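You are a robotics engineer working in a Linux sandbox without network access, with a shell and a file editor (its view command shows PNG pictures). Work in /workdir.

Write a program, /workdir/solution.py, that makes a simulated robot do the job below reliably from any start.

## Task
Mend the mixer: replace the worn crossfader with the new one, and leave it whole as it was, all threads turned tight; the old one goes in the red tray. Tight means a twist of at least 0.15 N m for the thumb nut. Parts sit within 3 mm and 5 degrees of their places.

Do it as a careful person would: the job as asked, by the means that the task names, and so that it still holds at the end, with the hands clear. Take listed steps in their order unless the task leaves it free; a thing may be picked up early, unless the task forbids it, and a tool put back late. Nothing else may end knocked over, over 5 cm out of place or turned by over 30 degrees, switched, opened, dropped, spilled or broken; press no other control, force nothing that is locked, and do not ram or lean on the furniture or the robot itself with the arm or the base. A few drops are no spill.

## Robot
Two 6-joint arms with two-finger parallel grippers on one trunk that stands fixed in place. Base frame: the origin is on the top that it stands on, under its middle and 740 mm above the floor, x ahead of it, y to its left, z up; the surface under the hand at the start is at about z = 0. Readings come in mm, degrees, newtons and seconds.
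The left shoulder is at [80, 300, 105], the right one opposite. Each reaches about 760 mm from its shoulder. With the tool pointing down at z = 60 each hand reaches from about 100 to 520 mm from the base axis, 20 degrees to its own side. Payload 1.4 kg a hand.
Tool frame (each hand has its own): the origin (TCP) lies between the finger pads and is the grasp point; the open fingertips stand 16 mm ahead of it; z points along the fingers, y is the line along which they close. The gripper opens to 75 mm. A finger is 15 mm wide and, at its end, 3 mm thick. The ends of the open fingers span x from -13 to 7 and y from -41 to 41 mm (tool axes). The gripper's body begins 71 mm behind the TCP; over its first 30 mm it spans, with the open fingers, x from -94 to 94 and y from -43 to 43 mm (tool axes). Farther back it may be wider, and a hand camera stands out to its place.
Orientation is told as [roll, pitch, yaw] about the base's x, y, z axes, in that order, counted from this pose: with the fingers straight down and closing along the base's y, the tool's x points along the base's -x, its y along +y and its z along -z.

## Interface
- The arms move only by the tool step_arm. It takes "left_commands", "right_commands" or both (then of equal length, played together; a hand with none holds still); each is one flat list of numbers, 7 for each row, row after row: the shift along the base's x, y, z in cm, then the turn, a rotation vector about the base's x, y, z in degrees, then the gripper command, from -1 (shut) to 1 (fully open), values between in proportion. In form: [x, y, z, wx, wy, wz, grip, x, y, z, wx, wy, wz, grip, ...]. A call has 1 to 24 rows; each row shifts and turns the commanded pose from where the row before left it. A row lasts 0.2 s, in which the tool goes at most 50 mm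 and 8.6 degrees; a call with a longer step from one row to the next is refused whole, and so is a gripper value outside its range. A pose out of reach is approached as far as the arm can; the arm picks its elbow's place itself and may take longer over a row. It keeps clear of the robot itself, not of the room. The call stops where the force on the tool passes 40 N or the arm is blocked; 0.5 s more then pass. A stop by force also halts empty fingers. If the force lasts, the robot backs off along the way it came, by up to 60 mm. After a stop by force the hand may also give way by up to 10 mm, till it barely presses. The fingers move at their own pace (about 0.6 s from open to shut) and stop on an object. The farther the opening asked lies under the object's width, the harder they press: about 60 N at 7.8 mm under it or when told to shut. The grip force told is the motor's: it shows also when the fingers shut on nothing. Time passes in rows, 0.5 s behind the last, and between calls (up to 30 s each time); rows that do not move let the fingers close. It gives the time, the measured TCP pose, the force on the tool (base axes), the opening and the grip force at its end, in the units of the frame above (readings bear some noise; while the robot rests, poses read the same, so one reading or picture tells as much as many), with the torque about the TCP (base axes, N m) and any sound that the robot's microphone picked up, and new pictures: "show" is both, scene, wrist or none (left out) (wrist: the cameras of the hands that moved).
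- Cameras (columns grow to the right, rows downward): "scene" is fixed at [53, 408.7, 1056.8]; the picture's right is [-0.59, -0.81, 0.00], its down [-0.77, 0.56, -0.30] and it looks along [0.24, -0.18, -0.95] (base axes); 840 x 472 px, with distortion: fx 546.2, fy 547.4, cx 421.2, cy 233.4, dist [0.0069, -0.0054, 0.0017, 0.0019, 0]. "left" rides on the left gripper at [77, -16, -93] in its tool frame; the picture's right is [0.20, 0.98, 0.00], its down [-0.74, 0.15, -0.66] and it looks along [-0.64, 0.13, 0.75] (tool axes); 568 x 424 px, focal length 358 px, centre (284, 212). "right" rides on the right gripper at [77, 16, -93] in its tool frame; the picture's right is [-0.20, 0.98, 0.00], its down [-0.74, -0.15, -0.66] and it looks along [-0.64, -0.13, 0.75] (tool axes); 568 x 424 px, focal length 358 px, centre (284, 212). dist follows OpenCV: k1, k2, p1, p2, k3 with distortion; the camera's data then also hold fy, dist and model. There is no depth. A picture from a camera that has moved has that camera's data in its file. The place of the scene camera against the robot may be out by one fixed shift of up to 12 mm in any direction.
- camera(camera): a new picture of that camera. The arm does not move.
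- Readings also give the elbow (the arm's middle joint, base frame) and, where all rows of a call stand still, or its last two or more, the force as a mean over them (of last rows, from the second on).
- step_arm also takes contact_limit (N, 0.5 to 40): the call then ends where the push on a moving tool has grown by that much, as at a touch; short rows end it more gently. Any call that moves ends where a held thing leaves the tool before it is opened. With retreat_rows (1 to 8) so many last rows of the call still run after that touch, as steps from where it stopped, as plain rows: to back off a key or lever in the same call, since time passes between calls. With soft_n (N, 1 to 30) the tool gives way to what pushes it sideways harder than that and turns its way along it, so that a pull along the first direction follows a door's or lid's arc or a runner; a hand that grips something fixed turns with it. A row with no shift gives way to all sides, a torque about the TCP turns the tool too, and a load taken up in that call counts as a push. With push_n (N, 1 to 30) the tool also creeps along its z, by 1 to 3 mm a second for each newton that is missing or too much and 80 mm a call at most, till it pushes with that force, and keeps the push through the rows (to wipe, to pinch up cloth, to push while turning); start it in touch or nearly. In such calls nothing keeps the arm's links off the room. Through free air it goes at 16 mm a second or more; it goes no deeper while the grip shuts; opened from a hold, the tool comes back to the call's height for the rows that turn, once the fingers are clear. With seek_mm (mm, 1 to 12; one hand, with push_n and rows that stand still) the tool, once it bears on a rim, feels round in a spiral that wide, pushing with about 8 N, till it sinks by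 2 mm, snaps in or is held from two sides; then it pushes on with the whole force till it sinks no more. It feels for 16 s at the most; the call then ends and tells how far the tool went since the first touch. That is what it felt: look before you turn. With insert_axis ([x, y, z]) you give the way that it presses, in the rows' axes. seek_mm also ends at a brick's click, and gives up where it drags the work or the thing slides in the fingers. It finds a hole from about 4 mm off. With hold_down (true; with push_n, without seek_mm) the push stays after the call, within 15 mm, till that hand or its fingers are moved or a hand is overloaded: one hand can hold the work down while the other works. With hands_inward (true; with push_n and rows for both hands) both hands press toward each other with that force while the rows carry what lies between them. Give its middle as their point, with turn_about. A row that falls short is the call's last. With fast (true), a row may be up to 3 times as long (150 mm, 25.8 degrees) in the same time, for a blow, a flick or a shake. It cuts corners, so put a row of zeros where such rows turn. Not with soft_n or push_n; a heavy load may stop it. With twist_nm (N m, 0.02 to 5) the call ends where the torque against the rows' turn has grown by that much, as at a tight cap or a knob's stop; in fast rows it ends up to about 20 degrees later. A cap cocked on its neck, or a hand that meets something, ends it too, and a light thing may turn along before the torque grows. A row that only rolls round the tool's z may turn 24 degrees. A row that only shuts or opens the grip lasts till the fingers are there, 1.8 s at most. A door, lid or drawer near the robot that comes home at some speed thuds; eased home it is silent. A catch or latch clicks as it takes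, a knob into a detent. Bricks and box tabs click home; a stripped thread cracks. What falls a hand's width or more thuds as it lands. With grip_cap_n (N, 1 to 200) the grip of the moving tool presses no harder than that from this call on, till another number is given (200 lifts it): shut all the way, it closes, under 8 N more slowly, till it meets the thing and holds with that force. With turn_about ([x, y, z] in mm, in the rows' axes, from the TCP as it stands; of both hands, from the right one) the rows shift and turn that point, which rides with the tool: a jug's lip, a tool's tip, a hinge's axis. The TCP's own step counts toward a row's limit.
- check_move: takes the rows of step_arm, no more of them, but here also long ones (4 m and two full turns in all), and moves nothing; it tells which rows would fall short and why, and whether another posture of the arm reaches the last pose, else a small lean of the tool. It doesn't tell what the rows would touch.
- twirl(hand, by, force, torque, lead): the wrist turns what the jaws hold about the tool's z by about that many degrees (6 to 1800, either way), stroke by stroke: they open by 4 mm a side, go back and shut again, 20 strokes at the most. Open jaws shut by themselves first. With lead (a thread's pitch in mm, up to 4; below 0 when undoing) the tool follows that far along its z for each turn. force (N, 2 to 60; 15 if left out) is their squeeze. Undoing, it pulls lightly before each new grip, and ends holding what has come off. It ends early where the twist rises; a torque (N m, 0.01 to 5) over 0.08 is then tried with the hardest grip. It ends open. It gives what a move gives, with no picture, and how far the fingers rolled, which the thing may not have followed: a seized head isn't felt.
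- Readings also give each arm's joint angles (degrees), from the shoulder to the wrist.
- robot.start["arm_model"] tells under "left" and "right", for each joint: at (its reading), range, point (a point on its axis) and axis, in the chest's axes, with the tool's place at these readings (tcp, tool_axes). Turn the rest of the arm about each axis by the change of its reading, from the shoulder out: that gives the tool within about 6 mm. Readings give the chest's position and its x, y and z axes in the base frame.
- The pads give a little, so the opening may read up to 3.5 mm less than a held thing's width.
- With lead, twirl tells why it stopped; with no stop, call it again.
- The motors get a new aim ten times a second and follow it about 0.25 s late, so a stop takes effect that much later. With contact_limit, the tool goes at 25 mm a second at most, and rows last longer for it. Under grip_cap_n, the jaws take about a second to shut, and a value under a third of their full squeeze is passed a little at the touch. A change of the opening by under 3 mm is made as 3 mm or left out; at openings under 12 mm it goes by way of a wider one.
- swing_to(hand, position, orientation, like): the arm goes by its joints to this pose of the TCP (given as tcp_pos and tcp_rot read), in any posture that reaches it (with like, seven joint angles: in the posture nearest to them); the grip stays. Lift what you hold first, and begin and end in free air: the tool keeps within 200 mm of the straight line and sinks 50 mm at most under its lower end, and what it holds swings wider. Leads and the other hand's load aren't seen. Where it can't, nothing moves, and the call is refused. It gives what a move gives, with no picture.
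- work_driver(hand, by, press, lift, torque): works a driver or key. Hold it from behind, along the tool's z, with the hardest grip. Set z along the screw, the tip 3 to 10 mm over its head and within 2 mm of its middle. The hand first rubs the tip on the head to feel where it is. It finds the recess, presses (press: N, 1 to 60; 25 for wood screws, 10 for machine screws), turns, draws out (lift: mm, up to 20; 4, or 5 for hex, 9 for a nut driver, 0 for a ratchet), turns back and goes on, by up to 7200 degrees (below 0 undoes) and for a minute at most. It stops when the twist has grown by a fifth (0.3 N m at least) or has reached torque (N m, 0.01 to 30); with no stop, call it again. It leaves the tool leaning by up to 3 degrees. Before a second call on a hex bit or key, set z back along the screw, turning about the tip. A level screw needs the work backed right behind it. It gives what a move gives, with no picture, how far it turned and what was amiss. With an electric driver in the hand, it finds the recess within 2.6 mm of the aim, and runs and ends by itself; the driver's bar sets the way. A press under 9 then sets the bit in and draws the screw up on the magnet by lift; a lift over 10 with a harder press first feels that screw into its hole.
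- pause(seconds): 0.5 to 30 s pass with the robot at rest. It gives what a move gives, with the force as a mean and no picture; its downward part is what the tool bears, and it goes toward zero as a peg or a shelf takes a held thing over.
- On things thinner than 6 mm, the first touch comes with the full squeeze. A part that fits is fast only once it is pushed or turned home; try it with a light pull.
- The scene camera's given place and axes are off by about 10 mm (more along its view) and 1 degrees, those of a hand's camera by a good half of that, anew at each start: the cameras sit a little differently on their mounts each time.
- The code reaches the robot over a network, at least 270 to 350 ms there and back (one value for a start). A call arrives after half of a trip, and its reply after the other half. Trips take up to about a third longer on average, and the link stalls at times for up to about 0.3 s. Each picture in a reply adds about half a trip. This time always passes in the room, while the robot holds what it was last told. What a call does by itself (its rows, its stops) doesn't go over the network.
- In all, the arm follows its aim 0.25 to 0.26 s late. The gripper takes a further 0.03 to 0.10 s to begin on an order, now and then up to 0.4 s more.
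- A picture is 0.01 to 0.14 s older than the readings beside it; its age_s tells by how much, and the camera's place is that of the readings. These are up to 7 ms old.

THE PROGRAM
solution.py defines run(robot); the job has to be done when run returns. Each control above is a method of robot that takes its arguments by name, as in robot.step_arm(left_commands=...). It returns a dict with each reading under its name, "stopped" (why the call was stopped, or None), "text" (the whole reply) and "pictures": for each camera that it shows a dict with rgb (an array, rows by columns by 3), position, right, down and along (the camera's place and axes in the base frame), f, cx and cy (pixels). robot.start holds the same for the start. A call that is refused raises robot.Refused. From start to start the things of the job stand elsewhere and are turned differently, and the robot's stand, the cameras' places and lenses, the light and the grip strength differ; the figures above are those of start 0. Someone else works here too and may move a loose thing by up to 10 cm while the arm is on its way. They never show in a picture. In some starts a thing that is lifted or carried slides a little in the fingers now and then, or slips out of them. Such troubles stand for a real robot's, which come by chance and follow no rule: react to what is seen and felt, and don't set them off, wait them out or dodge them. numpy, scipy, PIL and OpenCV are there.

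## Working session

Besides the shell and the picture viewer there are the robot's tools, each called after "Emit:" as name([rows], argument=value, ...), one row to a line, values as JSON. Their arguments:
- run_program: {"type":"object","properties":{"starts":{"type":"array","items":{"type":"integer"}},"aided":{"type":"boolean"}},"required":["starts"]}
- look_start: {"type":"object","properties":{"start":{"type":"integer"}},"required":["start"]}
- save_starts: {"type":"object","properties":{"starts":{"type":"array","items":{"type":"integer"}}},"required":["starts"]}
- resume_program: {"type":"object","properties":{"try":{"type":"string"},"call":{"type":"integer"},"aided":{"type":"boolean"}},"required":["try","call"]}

Start 0 reads:
time: 0.0
left_tcp_pos: [396.5, 296.6, 116.2]
left_tcp_rot: [-0.3, 0.9, 0.0]
left_ft_force: [-0.6, 0.5, -1.2]
left_torque: [-0.02, -0.02, 0.0]
left_finger_gap: 75.0
left_grasp_force: 0.1
left_joint angles: [0.4, 25.1, 0.0, 75.9, 79.8, 89.7, 0.4]
left_elbow: [192.0, 299.0, 344.0]
right_tcp_pos: [396.9, -296.2, 121.7]
right_tcp_rot: [0.3, 1.5, 0.0]
right_ft_force: [-0.1, 0.5, -0.2]
right_torque: [0.04, 0.0, -0.02]
right_finger_gap: 75.0
right_grasp_force: 0.0
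right_joint angles: [0.4, 26.0, 0.0, 73.6, 81.9, 89.7, 0.4]
right_elbow: [196.0, -298.9, 341.9]
chest position: [0.2, 0.0, 104.9]
chest axes: [[1.0, 0.0, 0.0], [0.0, 1.0, 0.0], [0.0, 0.0, 1.0]]
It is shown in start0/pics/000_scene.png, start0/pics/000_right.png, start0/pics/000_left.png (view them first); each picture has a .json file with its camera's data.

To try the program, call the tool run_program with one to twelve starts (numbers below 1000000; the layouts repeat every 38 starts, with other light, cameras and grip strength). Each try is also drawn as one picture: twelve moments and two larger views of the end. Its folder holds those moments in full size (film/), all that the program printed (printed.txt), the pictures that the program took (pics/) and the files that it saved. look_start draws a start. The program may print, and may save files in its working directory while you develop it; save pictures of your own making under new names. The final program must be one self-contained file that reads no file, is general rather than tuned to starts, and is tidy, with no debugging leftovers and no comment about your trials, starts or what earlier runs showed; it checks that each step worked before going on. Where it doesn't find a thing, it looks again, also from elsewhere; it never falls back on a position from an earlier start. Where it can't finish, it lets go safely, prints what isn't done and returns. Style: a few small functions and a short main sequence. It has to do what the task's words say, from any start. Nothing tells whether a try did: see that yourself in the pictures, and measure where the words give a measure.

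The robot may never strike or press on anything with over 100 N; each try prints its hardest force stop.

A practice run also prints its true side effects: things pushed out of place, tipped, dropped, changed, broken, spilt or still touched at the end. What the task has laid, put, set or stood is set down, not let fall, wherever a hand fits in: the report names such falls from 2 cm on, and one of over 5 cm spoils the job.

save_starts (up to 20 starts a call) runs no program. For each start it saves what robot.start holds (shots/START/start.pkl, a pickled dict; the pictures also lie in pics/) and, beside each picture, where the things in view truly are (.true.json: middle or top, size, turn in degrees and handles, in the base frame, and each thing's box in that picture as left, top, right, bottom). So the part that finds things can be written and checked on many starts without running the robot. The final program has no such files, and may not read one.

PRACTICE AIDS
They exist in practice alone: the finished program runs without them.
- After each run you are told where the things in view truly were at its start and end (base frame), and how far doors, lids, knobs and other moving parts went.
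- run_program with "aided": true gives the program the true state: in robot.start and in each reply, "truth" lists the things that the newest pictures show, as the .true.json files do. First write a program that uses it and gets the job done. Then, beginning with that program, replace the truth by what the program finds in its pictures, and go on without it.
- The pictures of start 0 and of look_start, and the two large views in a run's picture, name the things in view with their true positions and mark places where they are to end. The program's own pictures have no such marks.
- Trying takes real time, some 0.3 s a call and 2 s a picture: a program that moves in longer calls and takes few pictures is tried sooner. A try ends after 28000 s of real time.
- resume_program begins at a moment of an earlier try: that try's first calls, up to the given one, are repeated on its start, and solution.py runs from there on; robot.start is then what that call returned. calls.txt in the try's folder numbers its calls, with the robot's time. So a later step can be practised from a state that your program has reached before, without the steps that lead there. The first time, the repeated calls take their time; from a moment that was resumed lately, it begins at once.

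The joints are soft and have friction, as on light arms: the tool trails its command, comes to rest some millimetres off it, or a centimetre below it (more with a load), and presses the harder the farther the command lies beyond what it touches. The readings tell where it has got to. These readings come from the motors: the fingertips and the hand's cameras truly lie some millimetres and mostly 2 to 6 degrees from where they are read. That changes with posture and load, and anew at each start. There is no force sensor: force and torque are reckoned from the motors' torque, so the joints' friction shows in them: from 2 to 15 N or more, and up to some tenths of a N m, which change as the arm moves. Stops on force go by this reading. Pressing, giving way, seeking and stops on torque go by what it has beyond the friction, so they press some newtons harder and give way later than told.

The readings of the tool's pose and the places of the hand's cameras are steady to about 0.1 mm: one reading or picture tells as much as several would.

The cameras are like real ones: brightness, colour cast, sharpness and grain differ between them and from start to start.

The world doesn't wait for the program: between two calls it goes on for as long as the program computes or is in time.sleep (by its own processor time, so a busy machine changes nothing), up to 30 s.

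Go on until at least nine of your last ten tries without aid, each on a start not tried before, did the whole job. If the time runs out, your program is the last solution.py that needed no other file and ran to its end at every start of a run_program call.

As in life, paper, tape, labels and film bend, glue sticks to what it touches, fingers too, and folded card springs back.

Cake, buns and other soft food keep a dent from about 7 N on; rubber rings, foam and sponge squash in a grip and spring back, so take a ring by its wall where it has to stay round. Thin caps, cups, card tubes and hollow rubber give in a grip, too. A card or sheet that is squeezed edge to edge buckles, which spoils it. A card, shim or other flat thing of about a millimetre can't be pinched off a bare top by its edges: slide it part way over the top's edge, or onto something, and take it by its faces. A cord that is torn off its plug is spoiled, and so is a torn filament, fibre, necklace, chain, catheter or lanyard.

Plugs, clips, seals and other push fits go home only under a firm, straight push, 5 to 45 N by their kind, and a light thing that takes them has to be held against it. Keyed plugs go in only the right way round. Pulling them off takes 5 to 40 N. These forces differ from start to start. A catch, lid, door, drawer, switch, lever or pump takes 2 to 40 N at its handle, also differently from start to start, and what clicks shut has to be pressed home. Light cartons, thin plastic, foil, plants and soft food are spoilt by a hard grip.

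```bash
cd /workdir; ls -laR . | head -50; cat start0/pics/*.json; nproc; free -g; python3 -c "import cv2, numpy, scipy; print(cv2.__version__, numpy.__version__, scipy.__version__)"
```

```text
.:
total 16
drwxr-xr-x  4 agent agent 4096 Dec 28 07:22 .
drwxr-xr-x 22 root  root  4096 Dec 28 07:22 ..
drwxr-xr-x  2 agent agent 4096 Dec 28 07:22 pics
drwxr-xr-x  3 agent agent 4096 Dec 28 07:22 start0

./pics:
total 8
drwxr-xr-x 2 agent agent 4096 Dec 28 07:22 .
drwxr-xr-x 4 agent agent 4096 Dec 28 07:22 ..

./start0:
total 12
drwxr-xr-x 3 agent agent 4096 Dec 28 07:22 .
drwxr-xr-x 4 agent agent 4096 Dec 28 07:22 ..
drwxr-xr-x 2 agent agent 4096 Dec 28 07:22 pics

./start0/pics:
total 1228
drwxr-xr-x 2 agent agent   4096 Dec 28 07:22 .
drwxr-xr-x 3 agent agent   4096 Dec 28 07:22 ..
-rw-r--r-- 1 agent agent    195 Jan  1  1970 000_left.json
-rw-r--r-- 1 agent agent 346849 Jan  1  1970 000_left.png
-rw-r--r-- 1 agent agent    198 Jan  1  1970 000_right.json
-rw-r--r-- 1 agent agent 274934 Jan  1  1970 000_right.png
-rw-r--r-- 1 agent agent    274 Jan  1  1970 000_scene.json
-rw-r--r-- 1 agent agent 609918 Jan  1  1970 000_scene.png
{"position": [320.4, 280.6, 210.0], "right": [-0.2017, 0.9794, -0.003], "down": [0.7488, 0.1561, 0.6442], "along": [0.6314, 0.1276, -0.7649], "f": 358.2, "cx": 284.0, "cy": 212.0, "age_s": 0.091}{"position": [322.1, -280.6, 217.2], "right": [0.2031, 0.9791, -0.0017], "down": [0.7559, -0.1556, 0.6359], "along": [0.6224, -0.1304, -0.7718], "f": 358.2, "cx": 284.0, "cy": 212.0, "age_s": 0.093}{"position": [53.0, 408.7, 1056.8], "right": [-0.5873, -0.8094, 0.0], "down": [-0.7723, 0.5604, -0.2992], "along": [0.2422, -0.1757, -0.9542], "f": 546.2, "cx": 421.2, "cy": 233.4, "fy": 547.4, "dist": [0.0069, -0.0054, 0.0017, 0.0019, 0], "model": "radial", "age_s":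 0.082}2
               total        used        free      shared  buff/cache   available
Mem:               3           0           3           0           0           3
Swap:              0           0           0
4.12.0 2.3.5 1.16.1
```

View /workdir/start0/pics/000_scene.png

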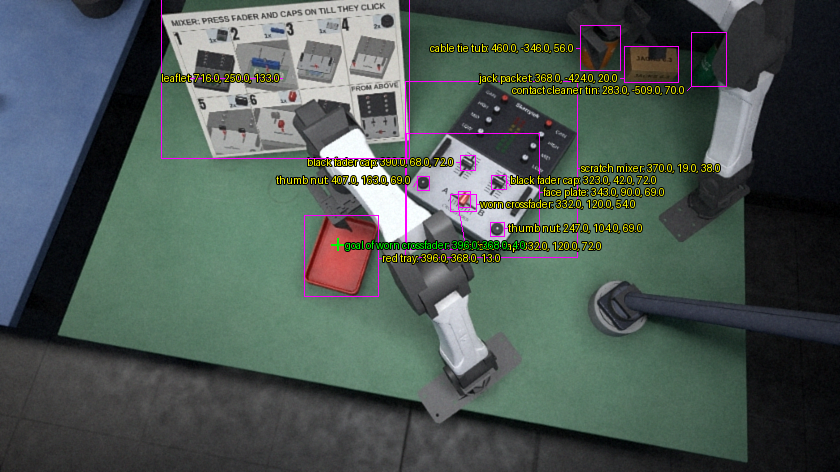

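View /workdir/start0/pics/000_right.png

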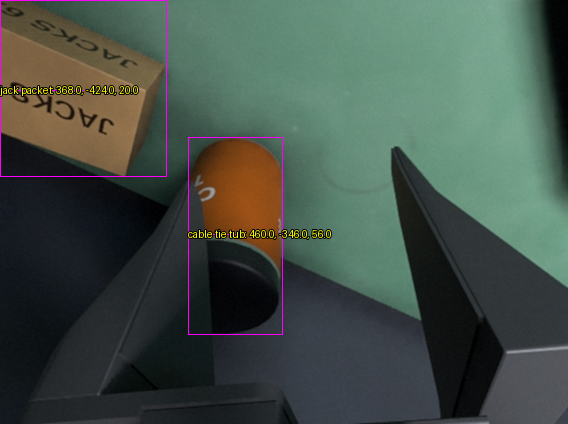

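View /workdir/start0/pics/000_left.png

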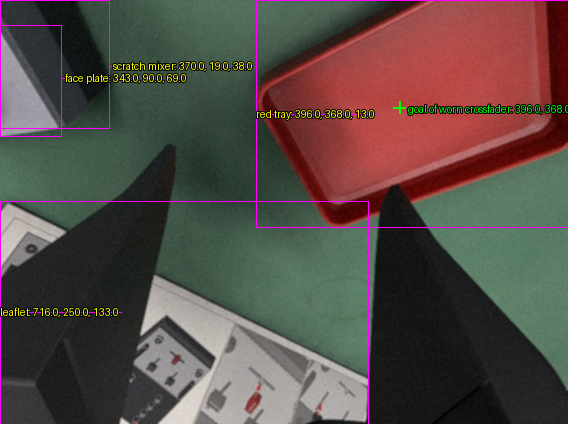

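Emit:
save_starts(starts=[0,1,2,3,4,5,6,7,8,9,10,11,12,13,14,15,16,17,18,19])

```text
shots/0: start.pkl, pics/000_scene.true.json, pics/000_right.true.json, pics/000_left.true.json
shots/1: start.pkl, pics/000_scene.true.json, pics/000_right.true.json, pics/000_left.true.json
shots/2: start.pkl, pics/000_scene.true.json, pics/000_right.true.json, pics/000_left.true.json
shots/3: start.pkl, pics/000_scene.true.json, pics/000_right.true.json, pics/000_left.true.json
shots/4: start.pkl, pics/000_scene.true.json, pics/000_right.true.json, pics/000_left.true.json
shots/5: start.pkl, pics/000_scene.true.json, pics/000_right.true.json, pics/000_left.true.json
shots/6: start.pkl, pics/000_scene.true.json, pics/000_right.true.json, pics/000_left.true.json
shots/7: start.pkl, pics/000_scene.true.json, pics/000_right.true.json, pics/000_left.true.json
shots/8: start.pkl, pics/000_scene.true.json, pics/000_right.true.json, pics/000_left.true.json
shots/9: start.pkl, pics/000_scene.true.json, pics/000_right.true.json, pics/000_left.true.json
shots/10: start.pkl, pics/000_scene.true.json, pics/000_right.true.json, pics/000_left.true.json
shots/11: start.pkl, pics/000_scene.true.json, pics/000_right.true.json, pics/000_left.true.json
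shots/12: start.pkl, pics/000_scene.true.json, pics/000_right.true.json, pics/000_left.true.json
shots/13: start.pkl, pics/000_scene.true.json, pics/000_right.true.json, pics/000_left.true.json
shots/14: start.pkl, pics/000_scene.true.json, pics/000_right.true.json, pics/000_left.true.json
shots/15: start.pkl, pics/000_scene.true.json, pics/000_right.true.json, pics/000_left.true.json
shots/16: start.pkl, pics/000_scene.true.json, pics/000_right.true.json, pics/000_left.true.json
shots/17: start.pkl, pics/000_scene.true.json, pics/000_right.true.json, pics/000_left.true.json
shots/18: start.pkl, pics/000_scene.true.json, pics/000_right.true.json, pics/000_left.true.json
shots/19: start.pkl, pics/000_scene.true.json, pics/000_right.true.json, pics/000_left.true.json
```

Emit:
look_start(start=1)

```text
time: 0.0
left_tcp_pos: [398.2, 296.3, 111.0]
left_tcp_rot: [-0.3, 0.6, -0.1]
left_ft_force: [-0.1, -0.1, -0.1]
left_torque: [0.0, 0.01, -0.01]
left_finger_gap: 74.9
left_grasp_force: 0.0
left_joint angles: [0.4, 25.2, 0.0, 77.0, 78.4, 89.7, 0.4]
left_elbow: [191.9, 299.1, 344.0]
right_tcp_pos: [387.5, -221.1, 122.0]
right_tcp_rot: [0.0, 1.4, 0.0]
right_ft_force: [-0.1, 0.5, 0.2]
right_torque: [-0.01, -0.01, -0.01]
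right_finger_gap: 74.9
right_grasp_force: 0.0
right_joint angles: [11.9, 25.5, 0.0, 74.2, 81.7, 89.7, 11.9]
right_elbow: [190.8, -271.8, 343.0]
chest position: [0.1, -0.0, 105.0]
chest axes: [[1.0, 0.0, 0.0], [0.0, 1.0, 0.0], [0.0, 0.0, 1.0]]
pictures: runs/002_start1/pics/000_scene.png, runs/002_start1/pics/000_right.png, runs/002_start1/pics/000_left.png
```

```bash
cd /workdir; ls -R shots/0; cat shots/0/pics/000_scene.true.json; python3 -c "
import pickle
s=pickle.load(open('shots/0/start.pkl','rb'))
for k,v in s.items():
    if k=='pictures':
        for n,p in v.items(): print(n,{a:(b.shape if a=='rgb' else b) for a,b in p.items()})
    else: print(k,':',v)
"
```

```text
shots/0:
pics
start.pkl

shots/0/pics:
000_left.json
000_left.png
000_left.true.json
000_right.json
000_right.png
000_right.true.json
000_scene.json
000_scene.png
000_scene.true.json
{"time_s": 0.0, "things": [{"name": "scratch mixer", "centre": [370.0, 19.0, 38.0], "size": [220.0, 300.0, 76.0], "yaw": -159.0, "tilt": 0, "foot_top_z": [0.0, 76.0], "box": [405, 81, 577, 257]}, {"name": "face plate", "centre": [343.0, 90.0, 69.0], "size": [218.0, 147.0, 21.0], "yaw": -159.0, "tilt": 0, "foot_top_z": [58.0, 79.0], "box": [406, 133, 539, 249]}, {"name": "thumb nut", "centre": [407.0, 163.0, 69.0], "size": [24.0, 24.0, 16.0], "yaw": -159.0, "tilt": 0, "foot_top_z": [61.0, 77.0], "box": [417, 176, 429, 190]}, {"name": "black fader cap", "centre": [390.0, 68.0, 72.0], "size": [24.0, 14.0, 18.0], "yaw": -159.0, "tilt": 0, "foot_top_z": [63.0, 81.0], "box": [460, 155, 475, 170]}, {"name": "thumb nut", "centre": [247.0, 104.0, 69.0], "size": [24.0, 24.0, 16.0], "yaw": -159.0, "tilt": 0, "foot_top_z": [61.0, 77.0], "box": [490, 222, 504, 236]}, {"name": "black fader cap", "centre": [323.0, 42.0, 72.0], "size":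 [24.0, 14.0, 18.0], "yaw": -159.0, "tilt": 0, "foot_top_z": [63.0, 81.0], "box": [491, 175, 506, 189]}, {"name": "red fader cap", "centre": [332.0, 120.0, 72.0], "size": [14.0, 24.0, 18.0], "yaw": -159.0, "tilt": 0, "foot_top_z": [63.0, 81.0], "box": [458, 191, 470, 207]}, {"name": "worn crossfader", "centre": [332.0, 120.0, 54.0], "size": [84.0, 20.0, 38.0], "yaw": -159.0, "tilt": 0, "foot_top_z": [35.0, 73.0], "box": [450, 194, 476, 211]}, {"name": "scrap tray", "top": [396.0, 368.0, 4.0], "size": [144.0, 104.0], "yaw": -51.0}, {"name": "cable tie tub", "centre": [460.0, -346.0, 56.0], "size": [64.0, 64.0, 112.0], "yaw": -135.0, "tilt": 0, "foot_top_z": [0.0, 112.0], "box": [580, 25, 620, 70]}, {"name": "red tray", "centre": [396.0, 368.0, 13.0], "size": [150.0, 110.0, 25.0], "yaw": -51.0, "tilt": 0, "foot_top_z": [0.0, 25.0], "box": [304, 215, 378, 296]}, {"name": "jack packet", "centre": [368.0, -424.0, 20.0], "size": [100.0, 60.0, 40.0], "yaw": -128.0, "tilt": 0, "foot_top_z": [0.0, 40.0], "box": [624, 46, 678, 82]}, {"name": "contact cleaner tin", "centre": [283.0, -509.0, 70.0], "size": [48.0, 48.0, 140.0], "yaw": -135.0, "tilt": 0, "foot_top_z": [0.0, 140.0], "box": [691, 32, 726, 86]}, {"name": "leaflet", "centre": [716.0, 250.0, 133.0], "size": [420.0, 193.0, 265.0], "yaw": -120.0, "tilt": 0, "foot_top_z": [0.0, 265.0], "box": [161, -5, 409, 158]}]}stopped : None
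text : time: 0.0
left_tcp_pos: [396.5, 296.6, 116.2]
left_tcp_rot: [-0.3, 0.9, 0.0]
left_ft_force: [-0.6, 0.5, -1.2]
left_torque: [-0.02, -0.02, 0.0]
left_finger_gap: 75.0
left_grasp_force: 0.1
left_joint angles: [0.4, 25.1, 0.0, 75.9, 79.8, 89.7, 0.4]
left_elbow: [192.0, 299.0, 344.0]
right_tcp_pos: [396.9, -296.2, 121.7]
right_tcp_rot: [0.3, 1.5, 0.0]
right_ft_force: [-0.1, 0.5, -0.2]
right_torque: [0.04, 0.0, -0.02]
right_finger_gap: 75.0
right_grasp_force: 0.0
right_joint angles: [0.4, 26.0, 0.0, 73.6, 81.9, 89.7, 0.4]
right_elbow: [196.0, -298.9, 341.9]
chest position: [0.2, 0.0, 104.9]
chest axes: [[1.0, 0.0, 0.0], [0.0, 1.0, 0.0], [0.0, 0.0, 1.0]]
time : 0.0
left_tcp_pos : [396.5, 296.6, 116.2]
left_tcp_rot : [-0.3, 0.9, 0.0]
left_ft_force : [-0.6, 0.5, -1.2]
left_torque : [-0.02, -0.02, 0.0]
left_finger_gap : 75.0
left_grasp_force : 0.1
left_joint angles : [0.4, 25.1, 0.0, 75.9, 79.8, 89.7, 0.4]
left_elbow : [192.0, 299.0, 344.0]
right_tcp_pos : [396.9, -296.2, 121.7]
right_tcp_rot : [0.3, 1.5, 0.0]
right_ft_force : [-0.1, 0.5, -0.2]
right_torque : [0.04, 0.0, -0.02]
right_finger_gap : 75.0
right_grasp_force : 0.0
right_joint angles : [0.4, 26.0, 0.0, 73.6, 81.9, 89.7, 0.4]
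right_elbow : [196.0, -298.9, 341.9]
chest position : [0.2, 0.0, 104.9]
chest axes : [[1.0, 0.0, 0.0], [0.0, 1.0, 0.0], [0.0, 0.0, 1.0]]
scene {'position': array([  53. ,  408.7, 1056.8]), 'right': array([-0.5873, -0.8094,  0.    ]), 'down': array([-0.7723,  0.5604, -0.2992]), 'along': array([ 0.2422, -0.1757, -0.9542]), 'f': 546.2, 'cx': 421.2, 'cy': 233.4, 'fy': 547.4, 'dist': array([ 0.0069, -0.0054,  0.0017,  0.0019,  0.    ]), 'model': 'radial', 'age_s': 0.082, 'rgb': (472, 840, 3)}
right {'position': array([ 322.1, -280.6,  217.2]), 'right': array([ 0.2031,  0.9791, -0.0017]), 'down': array([ 0.7559, -0.1556,  0.6359]), 'along': array([ 0.6224, -0.1304, -0.7718]), 'f': 358.2, 'cx': 284.0, 'cy': 212.0, 'age_s': 0.093, 'rgb': (424, 568, 3)}
left {'position': array([320.4, 280.6, 210. ]), 'right': array([-0.2017,  0.9794, -0.003 ]), 'down': array([0.7488, 0.1561, 0.6442]), 'along': array([ 0.6314,  0.1276, -0.7649]), 'f': 358.2, 'cx': 284.0, 'cy': 212.0, 'age_s': 0.091, 'rgb': (424, 568, 3)}
arm_model : {'left': {'at': [0.39, 25.13, 0.01, 75.93, 79.82, 89.7, 0.38], 'range': [[-148.0, 173.0], [-88.0, 118.0], [0.0, 0.0], [2.0, 175.0], [-88.0, 88.0], [2.0, 178.0], [-118.0, 118.0]], 'point': [[60.0, 300.0, -40.9], [80.0, 299.8, 0.0], [80.0, 299.8, 0.0], [192.1, 299.1, 239.0], [444.1, 297.3, 250.9], [482.4, 297.1, 176.3], [442.4, 297.2, 141.6]], 'axis': [[0.0, 0.0, -1.0], [0.0069, 1.0, 0.0], [0.0, 0.0, 0.0], [0.0069, 1.0, 0.0], [0.0069, 1.0, 0.0], [0.9999, -0.0069, -0.0153], [0.0154, 0.005, 0.9999]], 'slides': [False, False, False, False, False, False, False], 'tcp': [396.4, 296.5, 11.3], 'tool_axes': [[-0.9999, 0.0003, 0.0154], [0.0002, 1.0, -0.005], [-0.0154, -0.005, -0.9999]]}, 'right': {'at': [0.44, 25.99, 0.0, 73.61, 81.92, 89.71, 0.4], 'range': [[-148.0, 173.0], [-88.0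, 118.0], [0.0, 0.0], [2.0, 175.0], [-88.0, 88.0], [2.0, 178.0], [-118.0, 118.0]], 'point': [[60.0, -300.0, -40.9], [80.0, -299.8, 0.0], [80.0, -299.8, 0.0], [195.7, -298.9, 237.3], [447.2, -297.0, 255.7], [484.8, -296.7, 180.6], [444.3, -296.9, 146.4]], 'axis': [[0.0, 0.0, 1.0], [-0.0077, 1.0, 0.0], [0.0, 0.0, 0.0], [-0.0077, 1.0, 0.0], [-0.0077, 1.0, 0.0], [-0.9996, -0.0077, 0.0265], [-0.0266, 0.0049, -0.9996]], 'slides': [False, False, False, False, False, False, False], 'tcp': [396.9, -296.3, 16.6], 'tool_axes': [[-0.9996, -0.0007, 0.0266], [-0.0006, 1.0, 0.0049], [-0.0266, 0.0049, -0.9996]]}}
```

View /workdir/runs/002_start1/pics/000_scene.png

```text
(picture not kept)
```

Emit:
save_starts(starts=[20,21,22,23,24,25,26,27,28,29,30,31,32,33,34,35,36,37,38,39])

```text
shots/20: start.pkl, pics/000_scene.true.json, pics/000_right.true.json, pics/000_left.true.json
shots/21: start.pkl, pics/000_scene.true.json, pics/000_right.true.json, pics/000_left.true.json
shots/22: start.pkl, pics/000_scene.true.json, pics/000_right.true.json, pics/000_left.true.json
shots/23: start.pkl, pics/000_scene.true.json, pics/000_right.true.json, pics/000_left.true.json
shots/24: start.pkl, pics/000_scene.true.json, pics/000_right.true.json, pics/000_left.true.json
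shots/25: start.pkl, pics/000_scene.true.json, pics/000_right.true.json, pics/000_left.true.json
shots/26: start.pkl, pics/000_scene.true.json, pics/000_right.true.json, pics/000_left.true.json
shots/27: start.pkl, pics/000_scene.true.json, pics/000_right.true.json, pics/000_left.true.json
shots/28: start.pkl, pics/000_scene.true.json, pics/000_right.true.json, pics/000_left.true.json
shots/29: start.pkl, pics/000_scene.true.json, pics/000_right.true.json, pics/000_left.true.json
shots/30: start.pkl, pics/000_scene.true.json, pics/000_right.true.json, pics/000_left.true.json
shots/31: start.pkl, pics/000_scene.true.json, pics/000_right.true.json, pics/000_left.true.json
shots/32: start.pkl, pics/000_scene.true.json, pics/000_right.true.json, pics/000_left.true.json
shots/33: start.pkl, pics/000_scene.true.json, pics/000_right.true.json, pics/000_left.true.json
shots/34: start.pkl, pics/000_scene.true.json, pics/000_right.true.json, pics/000_left.true.json
shots/35: start.pkl, pics/000_scene.true.json, pics/000_right.true.json, pics/000_left.true.json
shots/36: start.pkl, pics/000_scene.true.json, pics/000_right.true.json, pics/000_left.true.json
shots/37: start.pkl, pics/000_scene.true.json, pics/000_right.true.json, pics/000_left.true.json
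shots/38: start.pkl, pics/000_scene.true.json, pics/000_right.true.json, pics/000_left.true.json
shots/39: start.pkl, pics/000_scene.true.json, pics/000_right.true.json, pics/000_left.true.json
```

```bash
cd /workdir; mkdir -p tmp; cat > tmp/mont.py <<'E'
import pickle, numpy as np, cv2, json, sys
for b in range(0,40,8):
    ims=[]
    for i in range(b,b+8):
        s=pickle.load(open(f'shots/{i}/start.pkl','rb'))
        im=s['pictures']['scene']['rgb'][:,:,::-1].copy()
        im=cv2.resize(im,(840,472))
        cv2.putText(im,str(i),(10,30),0,1,(0,255,255),2)
        ims.append(im)
    cv2.imwrite(f'tmp/m{b}.jpg',np.vstack([np.hstack(ims[k:k+2]) for k in range(0,8,2)]))
for i in range(40):
    s=pickle.load(open(f'shots/{i}/start.pkl','rb'))
    th={}
    for c in ['scene','left','right']:
        for t in json.load(open(f'shots/{i}/pics/000_{c}.true.json'))['things']:
            th.setdefault(t['name'],t)
    def g(n):
        t=th.get(n)
        return 'None' if t is None else f"{[int(v) for v in t['centre']]} {t['yaw']:.0f}"
    p=s['pictures']['scene']
    print(i,'mix',g('scratch mixer'),'| new',g('new crossfader'),'| tray',g('red tray'),'| cam',p['position'].round(),p['rgb'].shape[:2],round(p['f']),p.get('model'),s['left_tcp_pos'],s['right_tcp_pos'])
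E
python3 tmp/mont.py
```

```text
0 mix [370, 19, 38] -159 | new None | tray [396, 368, 13] -51 | cam [  53.  409. 1057.] (472, 840) 546 radial [396.5, 296.6, 116.2] [396.9, -296.2, 121.7]
1 mix [295, 89, 38] -139 | new [125, -33, 10] -70 | tray [395, 347, 13] 151 | cam [-755.  585.  516.] (472, 840) 634 radial [398.2, 296.3, 111.0] [387.5, -221.1, 122.0]
2 mix [330, 68, 38] -135 | new [100, 58, 10] -4 | tray [402, 316, 13] -101 | cam [371. 956. 782.] (472, 840) 634 radial [394.7, 296.4, 116.6] [386.7, -221.4, 121.7]
3 mix [348, 110, 38] -123 | new [262, 354, 10] 100 | tray [374, 460, 13] -173 | cam [ 760. 1046.  758.] (472, 840) 613 radial [397.1, 296.6, 106.5] [387.7, -221.5, 130.0]
4 mix [287, 165, 38] -146 | new [143, -74, 10] 29 | tray [415, 384, 13] -115 | cam [ 334.  967. 1176.] (472, 840) 634 radial [397.7, 296.4, 120.2] [387.4, -220.8, 125.3]
5 mix [310, 202, 38] -144 | new [150, 78, 10] -45 | tray [549, 308, 13] -140 | cam [ 522. 1051.  763.] (472, 840) 634 radial [398.4, 296.0, 116.0] [396.0, -296.3, 122.2]
6 mix [371, 144, 38] -125 | new [152, 56, 10] 112 | tray [469, 425, 13] -125 | cam [-770.  541.  643.] (472, 840) 634 radial [396.2, 296.6, 116.9] [396.0, -296.3, 122.0]
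7 mix [354, 209, 38] -128 | new None | tray [505, 391, 13] -150 | cam [ 903. 1394.  490.] (472, 840) 634 radial [396.7, 296.1, 119.0] [393.2, -296.7, 124.5]
8 mix [378, -279, 38] -40 | new [625, -299, 10] 101 | tray [161, -120, 13] -20 | cam [  302. -1052.   392.] (472, 840) 634 radial [237.3, 461.5, 178.1] [399.3, -297.0, 121.8]
9 mix [291, 126, 38] -138 | new [149, -31, 10] 84 | tray [470, 304, 13] -150 | cam [ 588. 1119. 1071.] (472, 840) 634 radial [396.4, 296.4, 118.3] [392.8, -296.4, 124.2]
10 mix [326, 89, 38] -136 | new [149, 12, 10] 25 | tray [528, 327, 13] 153 | cam [-277.   54.  769.] (472, 840) 532 radial [391.9, 296.1, 117.6] [396.1, -296.6, 121.9]
11 mix [322, 144, 38] -132 | new [186, -1, 10] 95 | tray [526, 382, 13] -151 | cam [531. 921. 790.] (472, 840) 634 radial [397.1, 296.4, 117.6] [386.2, -221.7, 122.4]
12 mix [341, 231, 38] -129 | new None | tray [518, 388, 13] -143 | cam [726. 883. 913.] (472, 840) 541 radial [397.4, 296.1, 117.1] [397.6, -296.5, 121.9]
13 mix [399, 97, 38] -156 | new [172, -50, 10] 177 | tray [204, 406, 13] 78 | cam [-490. -246. 1040.] (472, 840) 634 radial [396.3, 296.2, 125.8] [388.4, -221.0, 130.4]
14 mix [324, 131, 38] -128 | new None | tray [493, 319, 13] -121 | cam [1358. 2703. 1085.] (472, 840) 634 radial [396.5, 296.1, 117.4] [397.2, -296.7, 122.1]
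15 mix [341, 162, 38] -145 | new [150, 31, 10] 140 | tray [507, 380, 13] -171 | cam [-384.  325. 1178.] (472, 840) 634 radial [397.9, 295.9, 109.2] [396.8, -296.5, 122.0]
16 mix [374, 1, 38] -124 | new [241, 232, 10] -155 | tray [403, 314, 13] -130 | cam [ 434. 1117.  478.] (472, 840) 634 radial [397.7, 296.5, 117.0] [396.9, -296.5, 121.8]
17 mix [317, 154, 38] -133 | new [262, -56, 10] -76 | tray [443, 351, 13] -132 | cam [ 489. 1080.  718.] (472, 840) 634 radial [398.5, 296.0, 116.8] [395.5, -296.6, 127.0]
18 mix [375, 155, 38] -132 | new [257, -6, 10] -52 | tray [408, 439, 13] -137 | cam [ 422. 1418.  843.] (472, 840) 634 radial [398.9, 296.2, 112.4] [397.3, -296.5, 121.8]
19 mix [249, 42, 38] -178 | new [74, -107, 10] -54 | tray [504, 48, 13] -155 | cam [-383.  464.  981.] (472, 840) 634 radial [396.8, 296.7, 125.6] [305.0, -296.7, 126.5]
20 mix [402, 48, 38] -129 | new [290, 352, 10] -164 | tray [445, 418, 13] -134 | cam [-81.  32. 610.] (472, 840) 379 radial [396.5, 296.5, 117.0] [397.3, -296.7, 122.2]
21 mix [308, 234, 38] -128 | new [193, 21, 10] -165 | tray [617, 301, 13] -127 | cam [ 842. 1314.  887.] (472, 840) 634 radial [396.1, 296.2, 120.0] [393.1, -296.4, 125.5]
22 mix [312, -217, 38] 127 | new [136, -111, 10] -164 | tray [447, -440, 13] 114 | cam [1215. -276. 1173.] (472, 840) 634 radial [392.6, 296.4, 118.6] [397.3, -296.5, 122.1]
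23 mix [468, 77, 38] -143 | new [262, -43, 10] 103 | tray [371, 362, 13] -126 | cam [-507.   93. 1128.] (472, 840) 634 radial [396.3, 295.9, 121.5] [396.7, -296.1, 121.8]
24 mix [408, -188, 38] -38 | new [483, -421, 10] -36 | tray [243, 17, 13] -68 | cam [  48.  -61. 1045.] (472, 840) 634 radial [297.8, 243.3, 128.0] [393.7, -296.8, 126.2]
25 mix [328, -227, 38] 132 | new None | tray [451, -519, 13] 118 | cam [471. 854. 944.] (472, 840) 634 radial [396.0, 296.5, 116.7] [396.1, -296.2, 122.3]
26 mix [319, 99, 38] -149 | new [79, -78, 10] -152 | tray [461, 357, 13] -152 | cam [ 392. 1196.  790.] (472, 840) 634 radial [396.6, 296.7, 116.9] [397.2, -296.2, 121.6]
27 mix [337, 211, 38] -129 | new [170, 83, 10] -79 | tray [594, 388, 13] -165 | cam [322. 970. 678.] (472, 840) 634 radial [397.1, 296.6, 116.6] [397.0, -296.4, 121.8]
28 mix [388, 47, 38] -166 | new None | tray [328, 375, 13] -150 | cam [  -2.  558. 1405.] (472, 840) 634 radial [398.4, 296.5, 117.3] [388.3, -220.5, 121.7]
29 mix [372, 72, 38] -144 | new [196, 222, 10] 58 | tray [476, 364, 13] -65 | cam [ 496. 1281. 1067.] (472, 840) 634 radial [397.6, 296.4, 104.4] [396.3, -296.5, 122.2]
30 mix [331, 62, 38] -128 | new [211, 313, 10] -35 | tray [381, 368, 13] -60 | cam [ 566. 1052.  703.] (472, 840) 634 radial [396.6, 296.8, 110.0] [388.4, -220.4, 123.6]
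31 mix [240, 23, 38] 172 | new [25, -137, 10] 107 | tray [482, 111, 13] -162 | cam [1265.  263. 1020.] (472, 840) 634 radial [397.4, 296.5, 117.9] [396.6, -296.3, 123.4]
32 mix [253, 168, 38] 177 | new [122, -106, 10] -63 | tray [506, 53, 13] 141 | cam [-155.  216.  898.] (472, 840) 603 radial [397.1, 296.2, 117.7] [387.5, -220.9, 122.8]
33 mix [376, 106, 38] -144 | new [165, 27, 10] 23 | tray [487, 348, 13] -130 | cam [ 603. 1645. 1057.] (472, 840) 634 radial [396.1, 296.1, 110.3] [397.6, -296.4, 125.3]
34 mix [329, 173, 38] -135 | new [98, 54, 10] 30 | tray [591, 309, 13] -142 | cam [-121. -114.  900.] (472, 840) 515 radial [396.7, 296.0, 117.1] [397.3, -296.3, 121.9]
35 mix [355, 240, 38] -130 | new [375, -39, 10] 96 | tray [562, 407, 13] -115 | cam [ 291. 1281.  872.] (472, 840) 634 radial [395.3, 296.8, 116.6] [396.9, -296.4, 122.0]
36 mix [428, 93, 38] -133 | new [259, -40, 10] 48 | tray [500, 425, 13] -145 | cam [-183.  -92.  834.] (472, 840) 565 radial [396.9, 296.9, 126.0] [394.3, -296.1, 126.3]
37 mix [368, -209, 38] 128 | new [-9, -195, 10] -117 | tray [417, -571, 13] 157 | cam [270. 532. 760.] (472, 840) 428 radial [397.5, 296.3, 116.7] [397.7, -296.2, 121.6]
38 mix [370, 19, 38] -159 | new [262, 275, 10] 133 | tray [396, 368, 13] -51 | cam [-145.  -31.  929.] (472, 840) 594 radial [396.6, 296.8, 116.3] [396.8, -296.1, 121.6]
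39 mix [295, 89, 38] -139 | new [125, -33, 10] -70 | tray [395, 347, 13] 151 | cam [-361.  413.  637.] (472, 840) 634 radial [398.1, 296.2, 111.1] [387.4, -221.1, 122.0]
```

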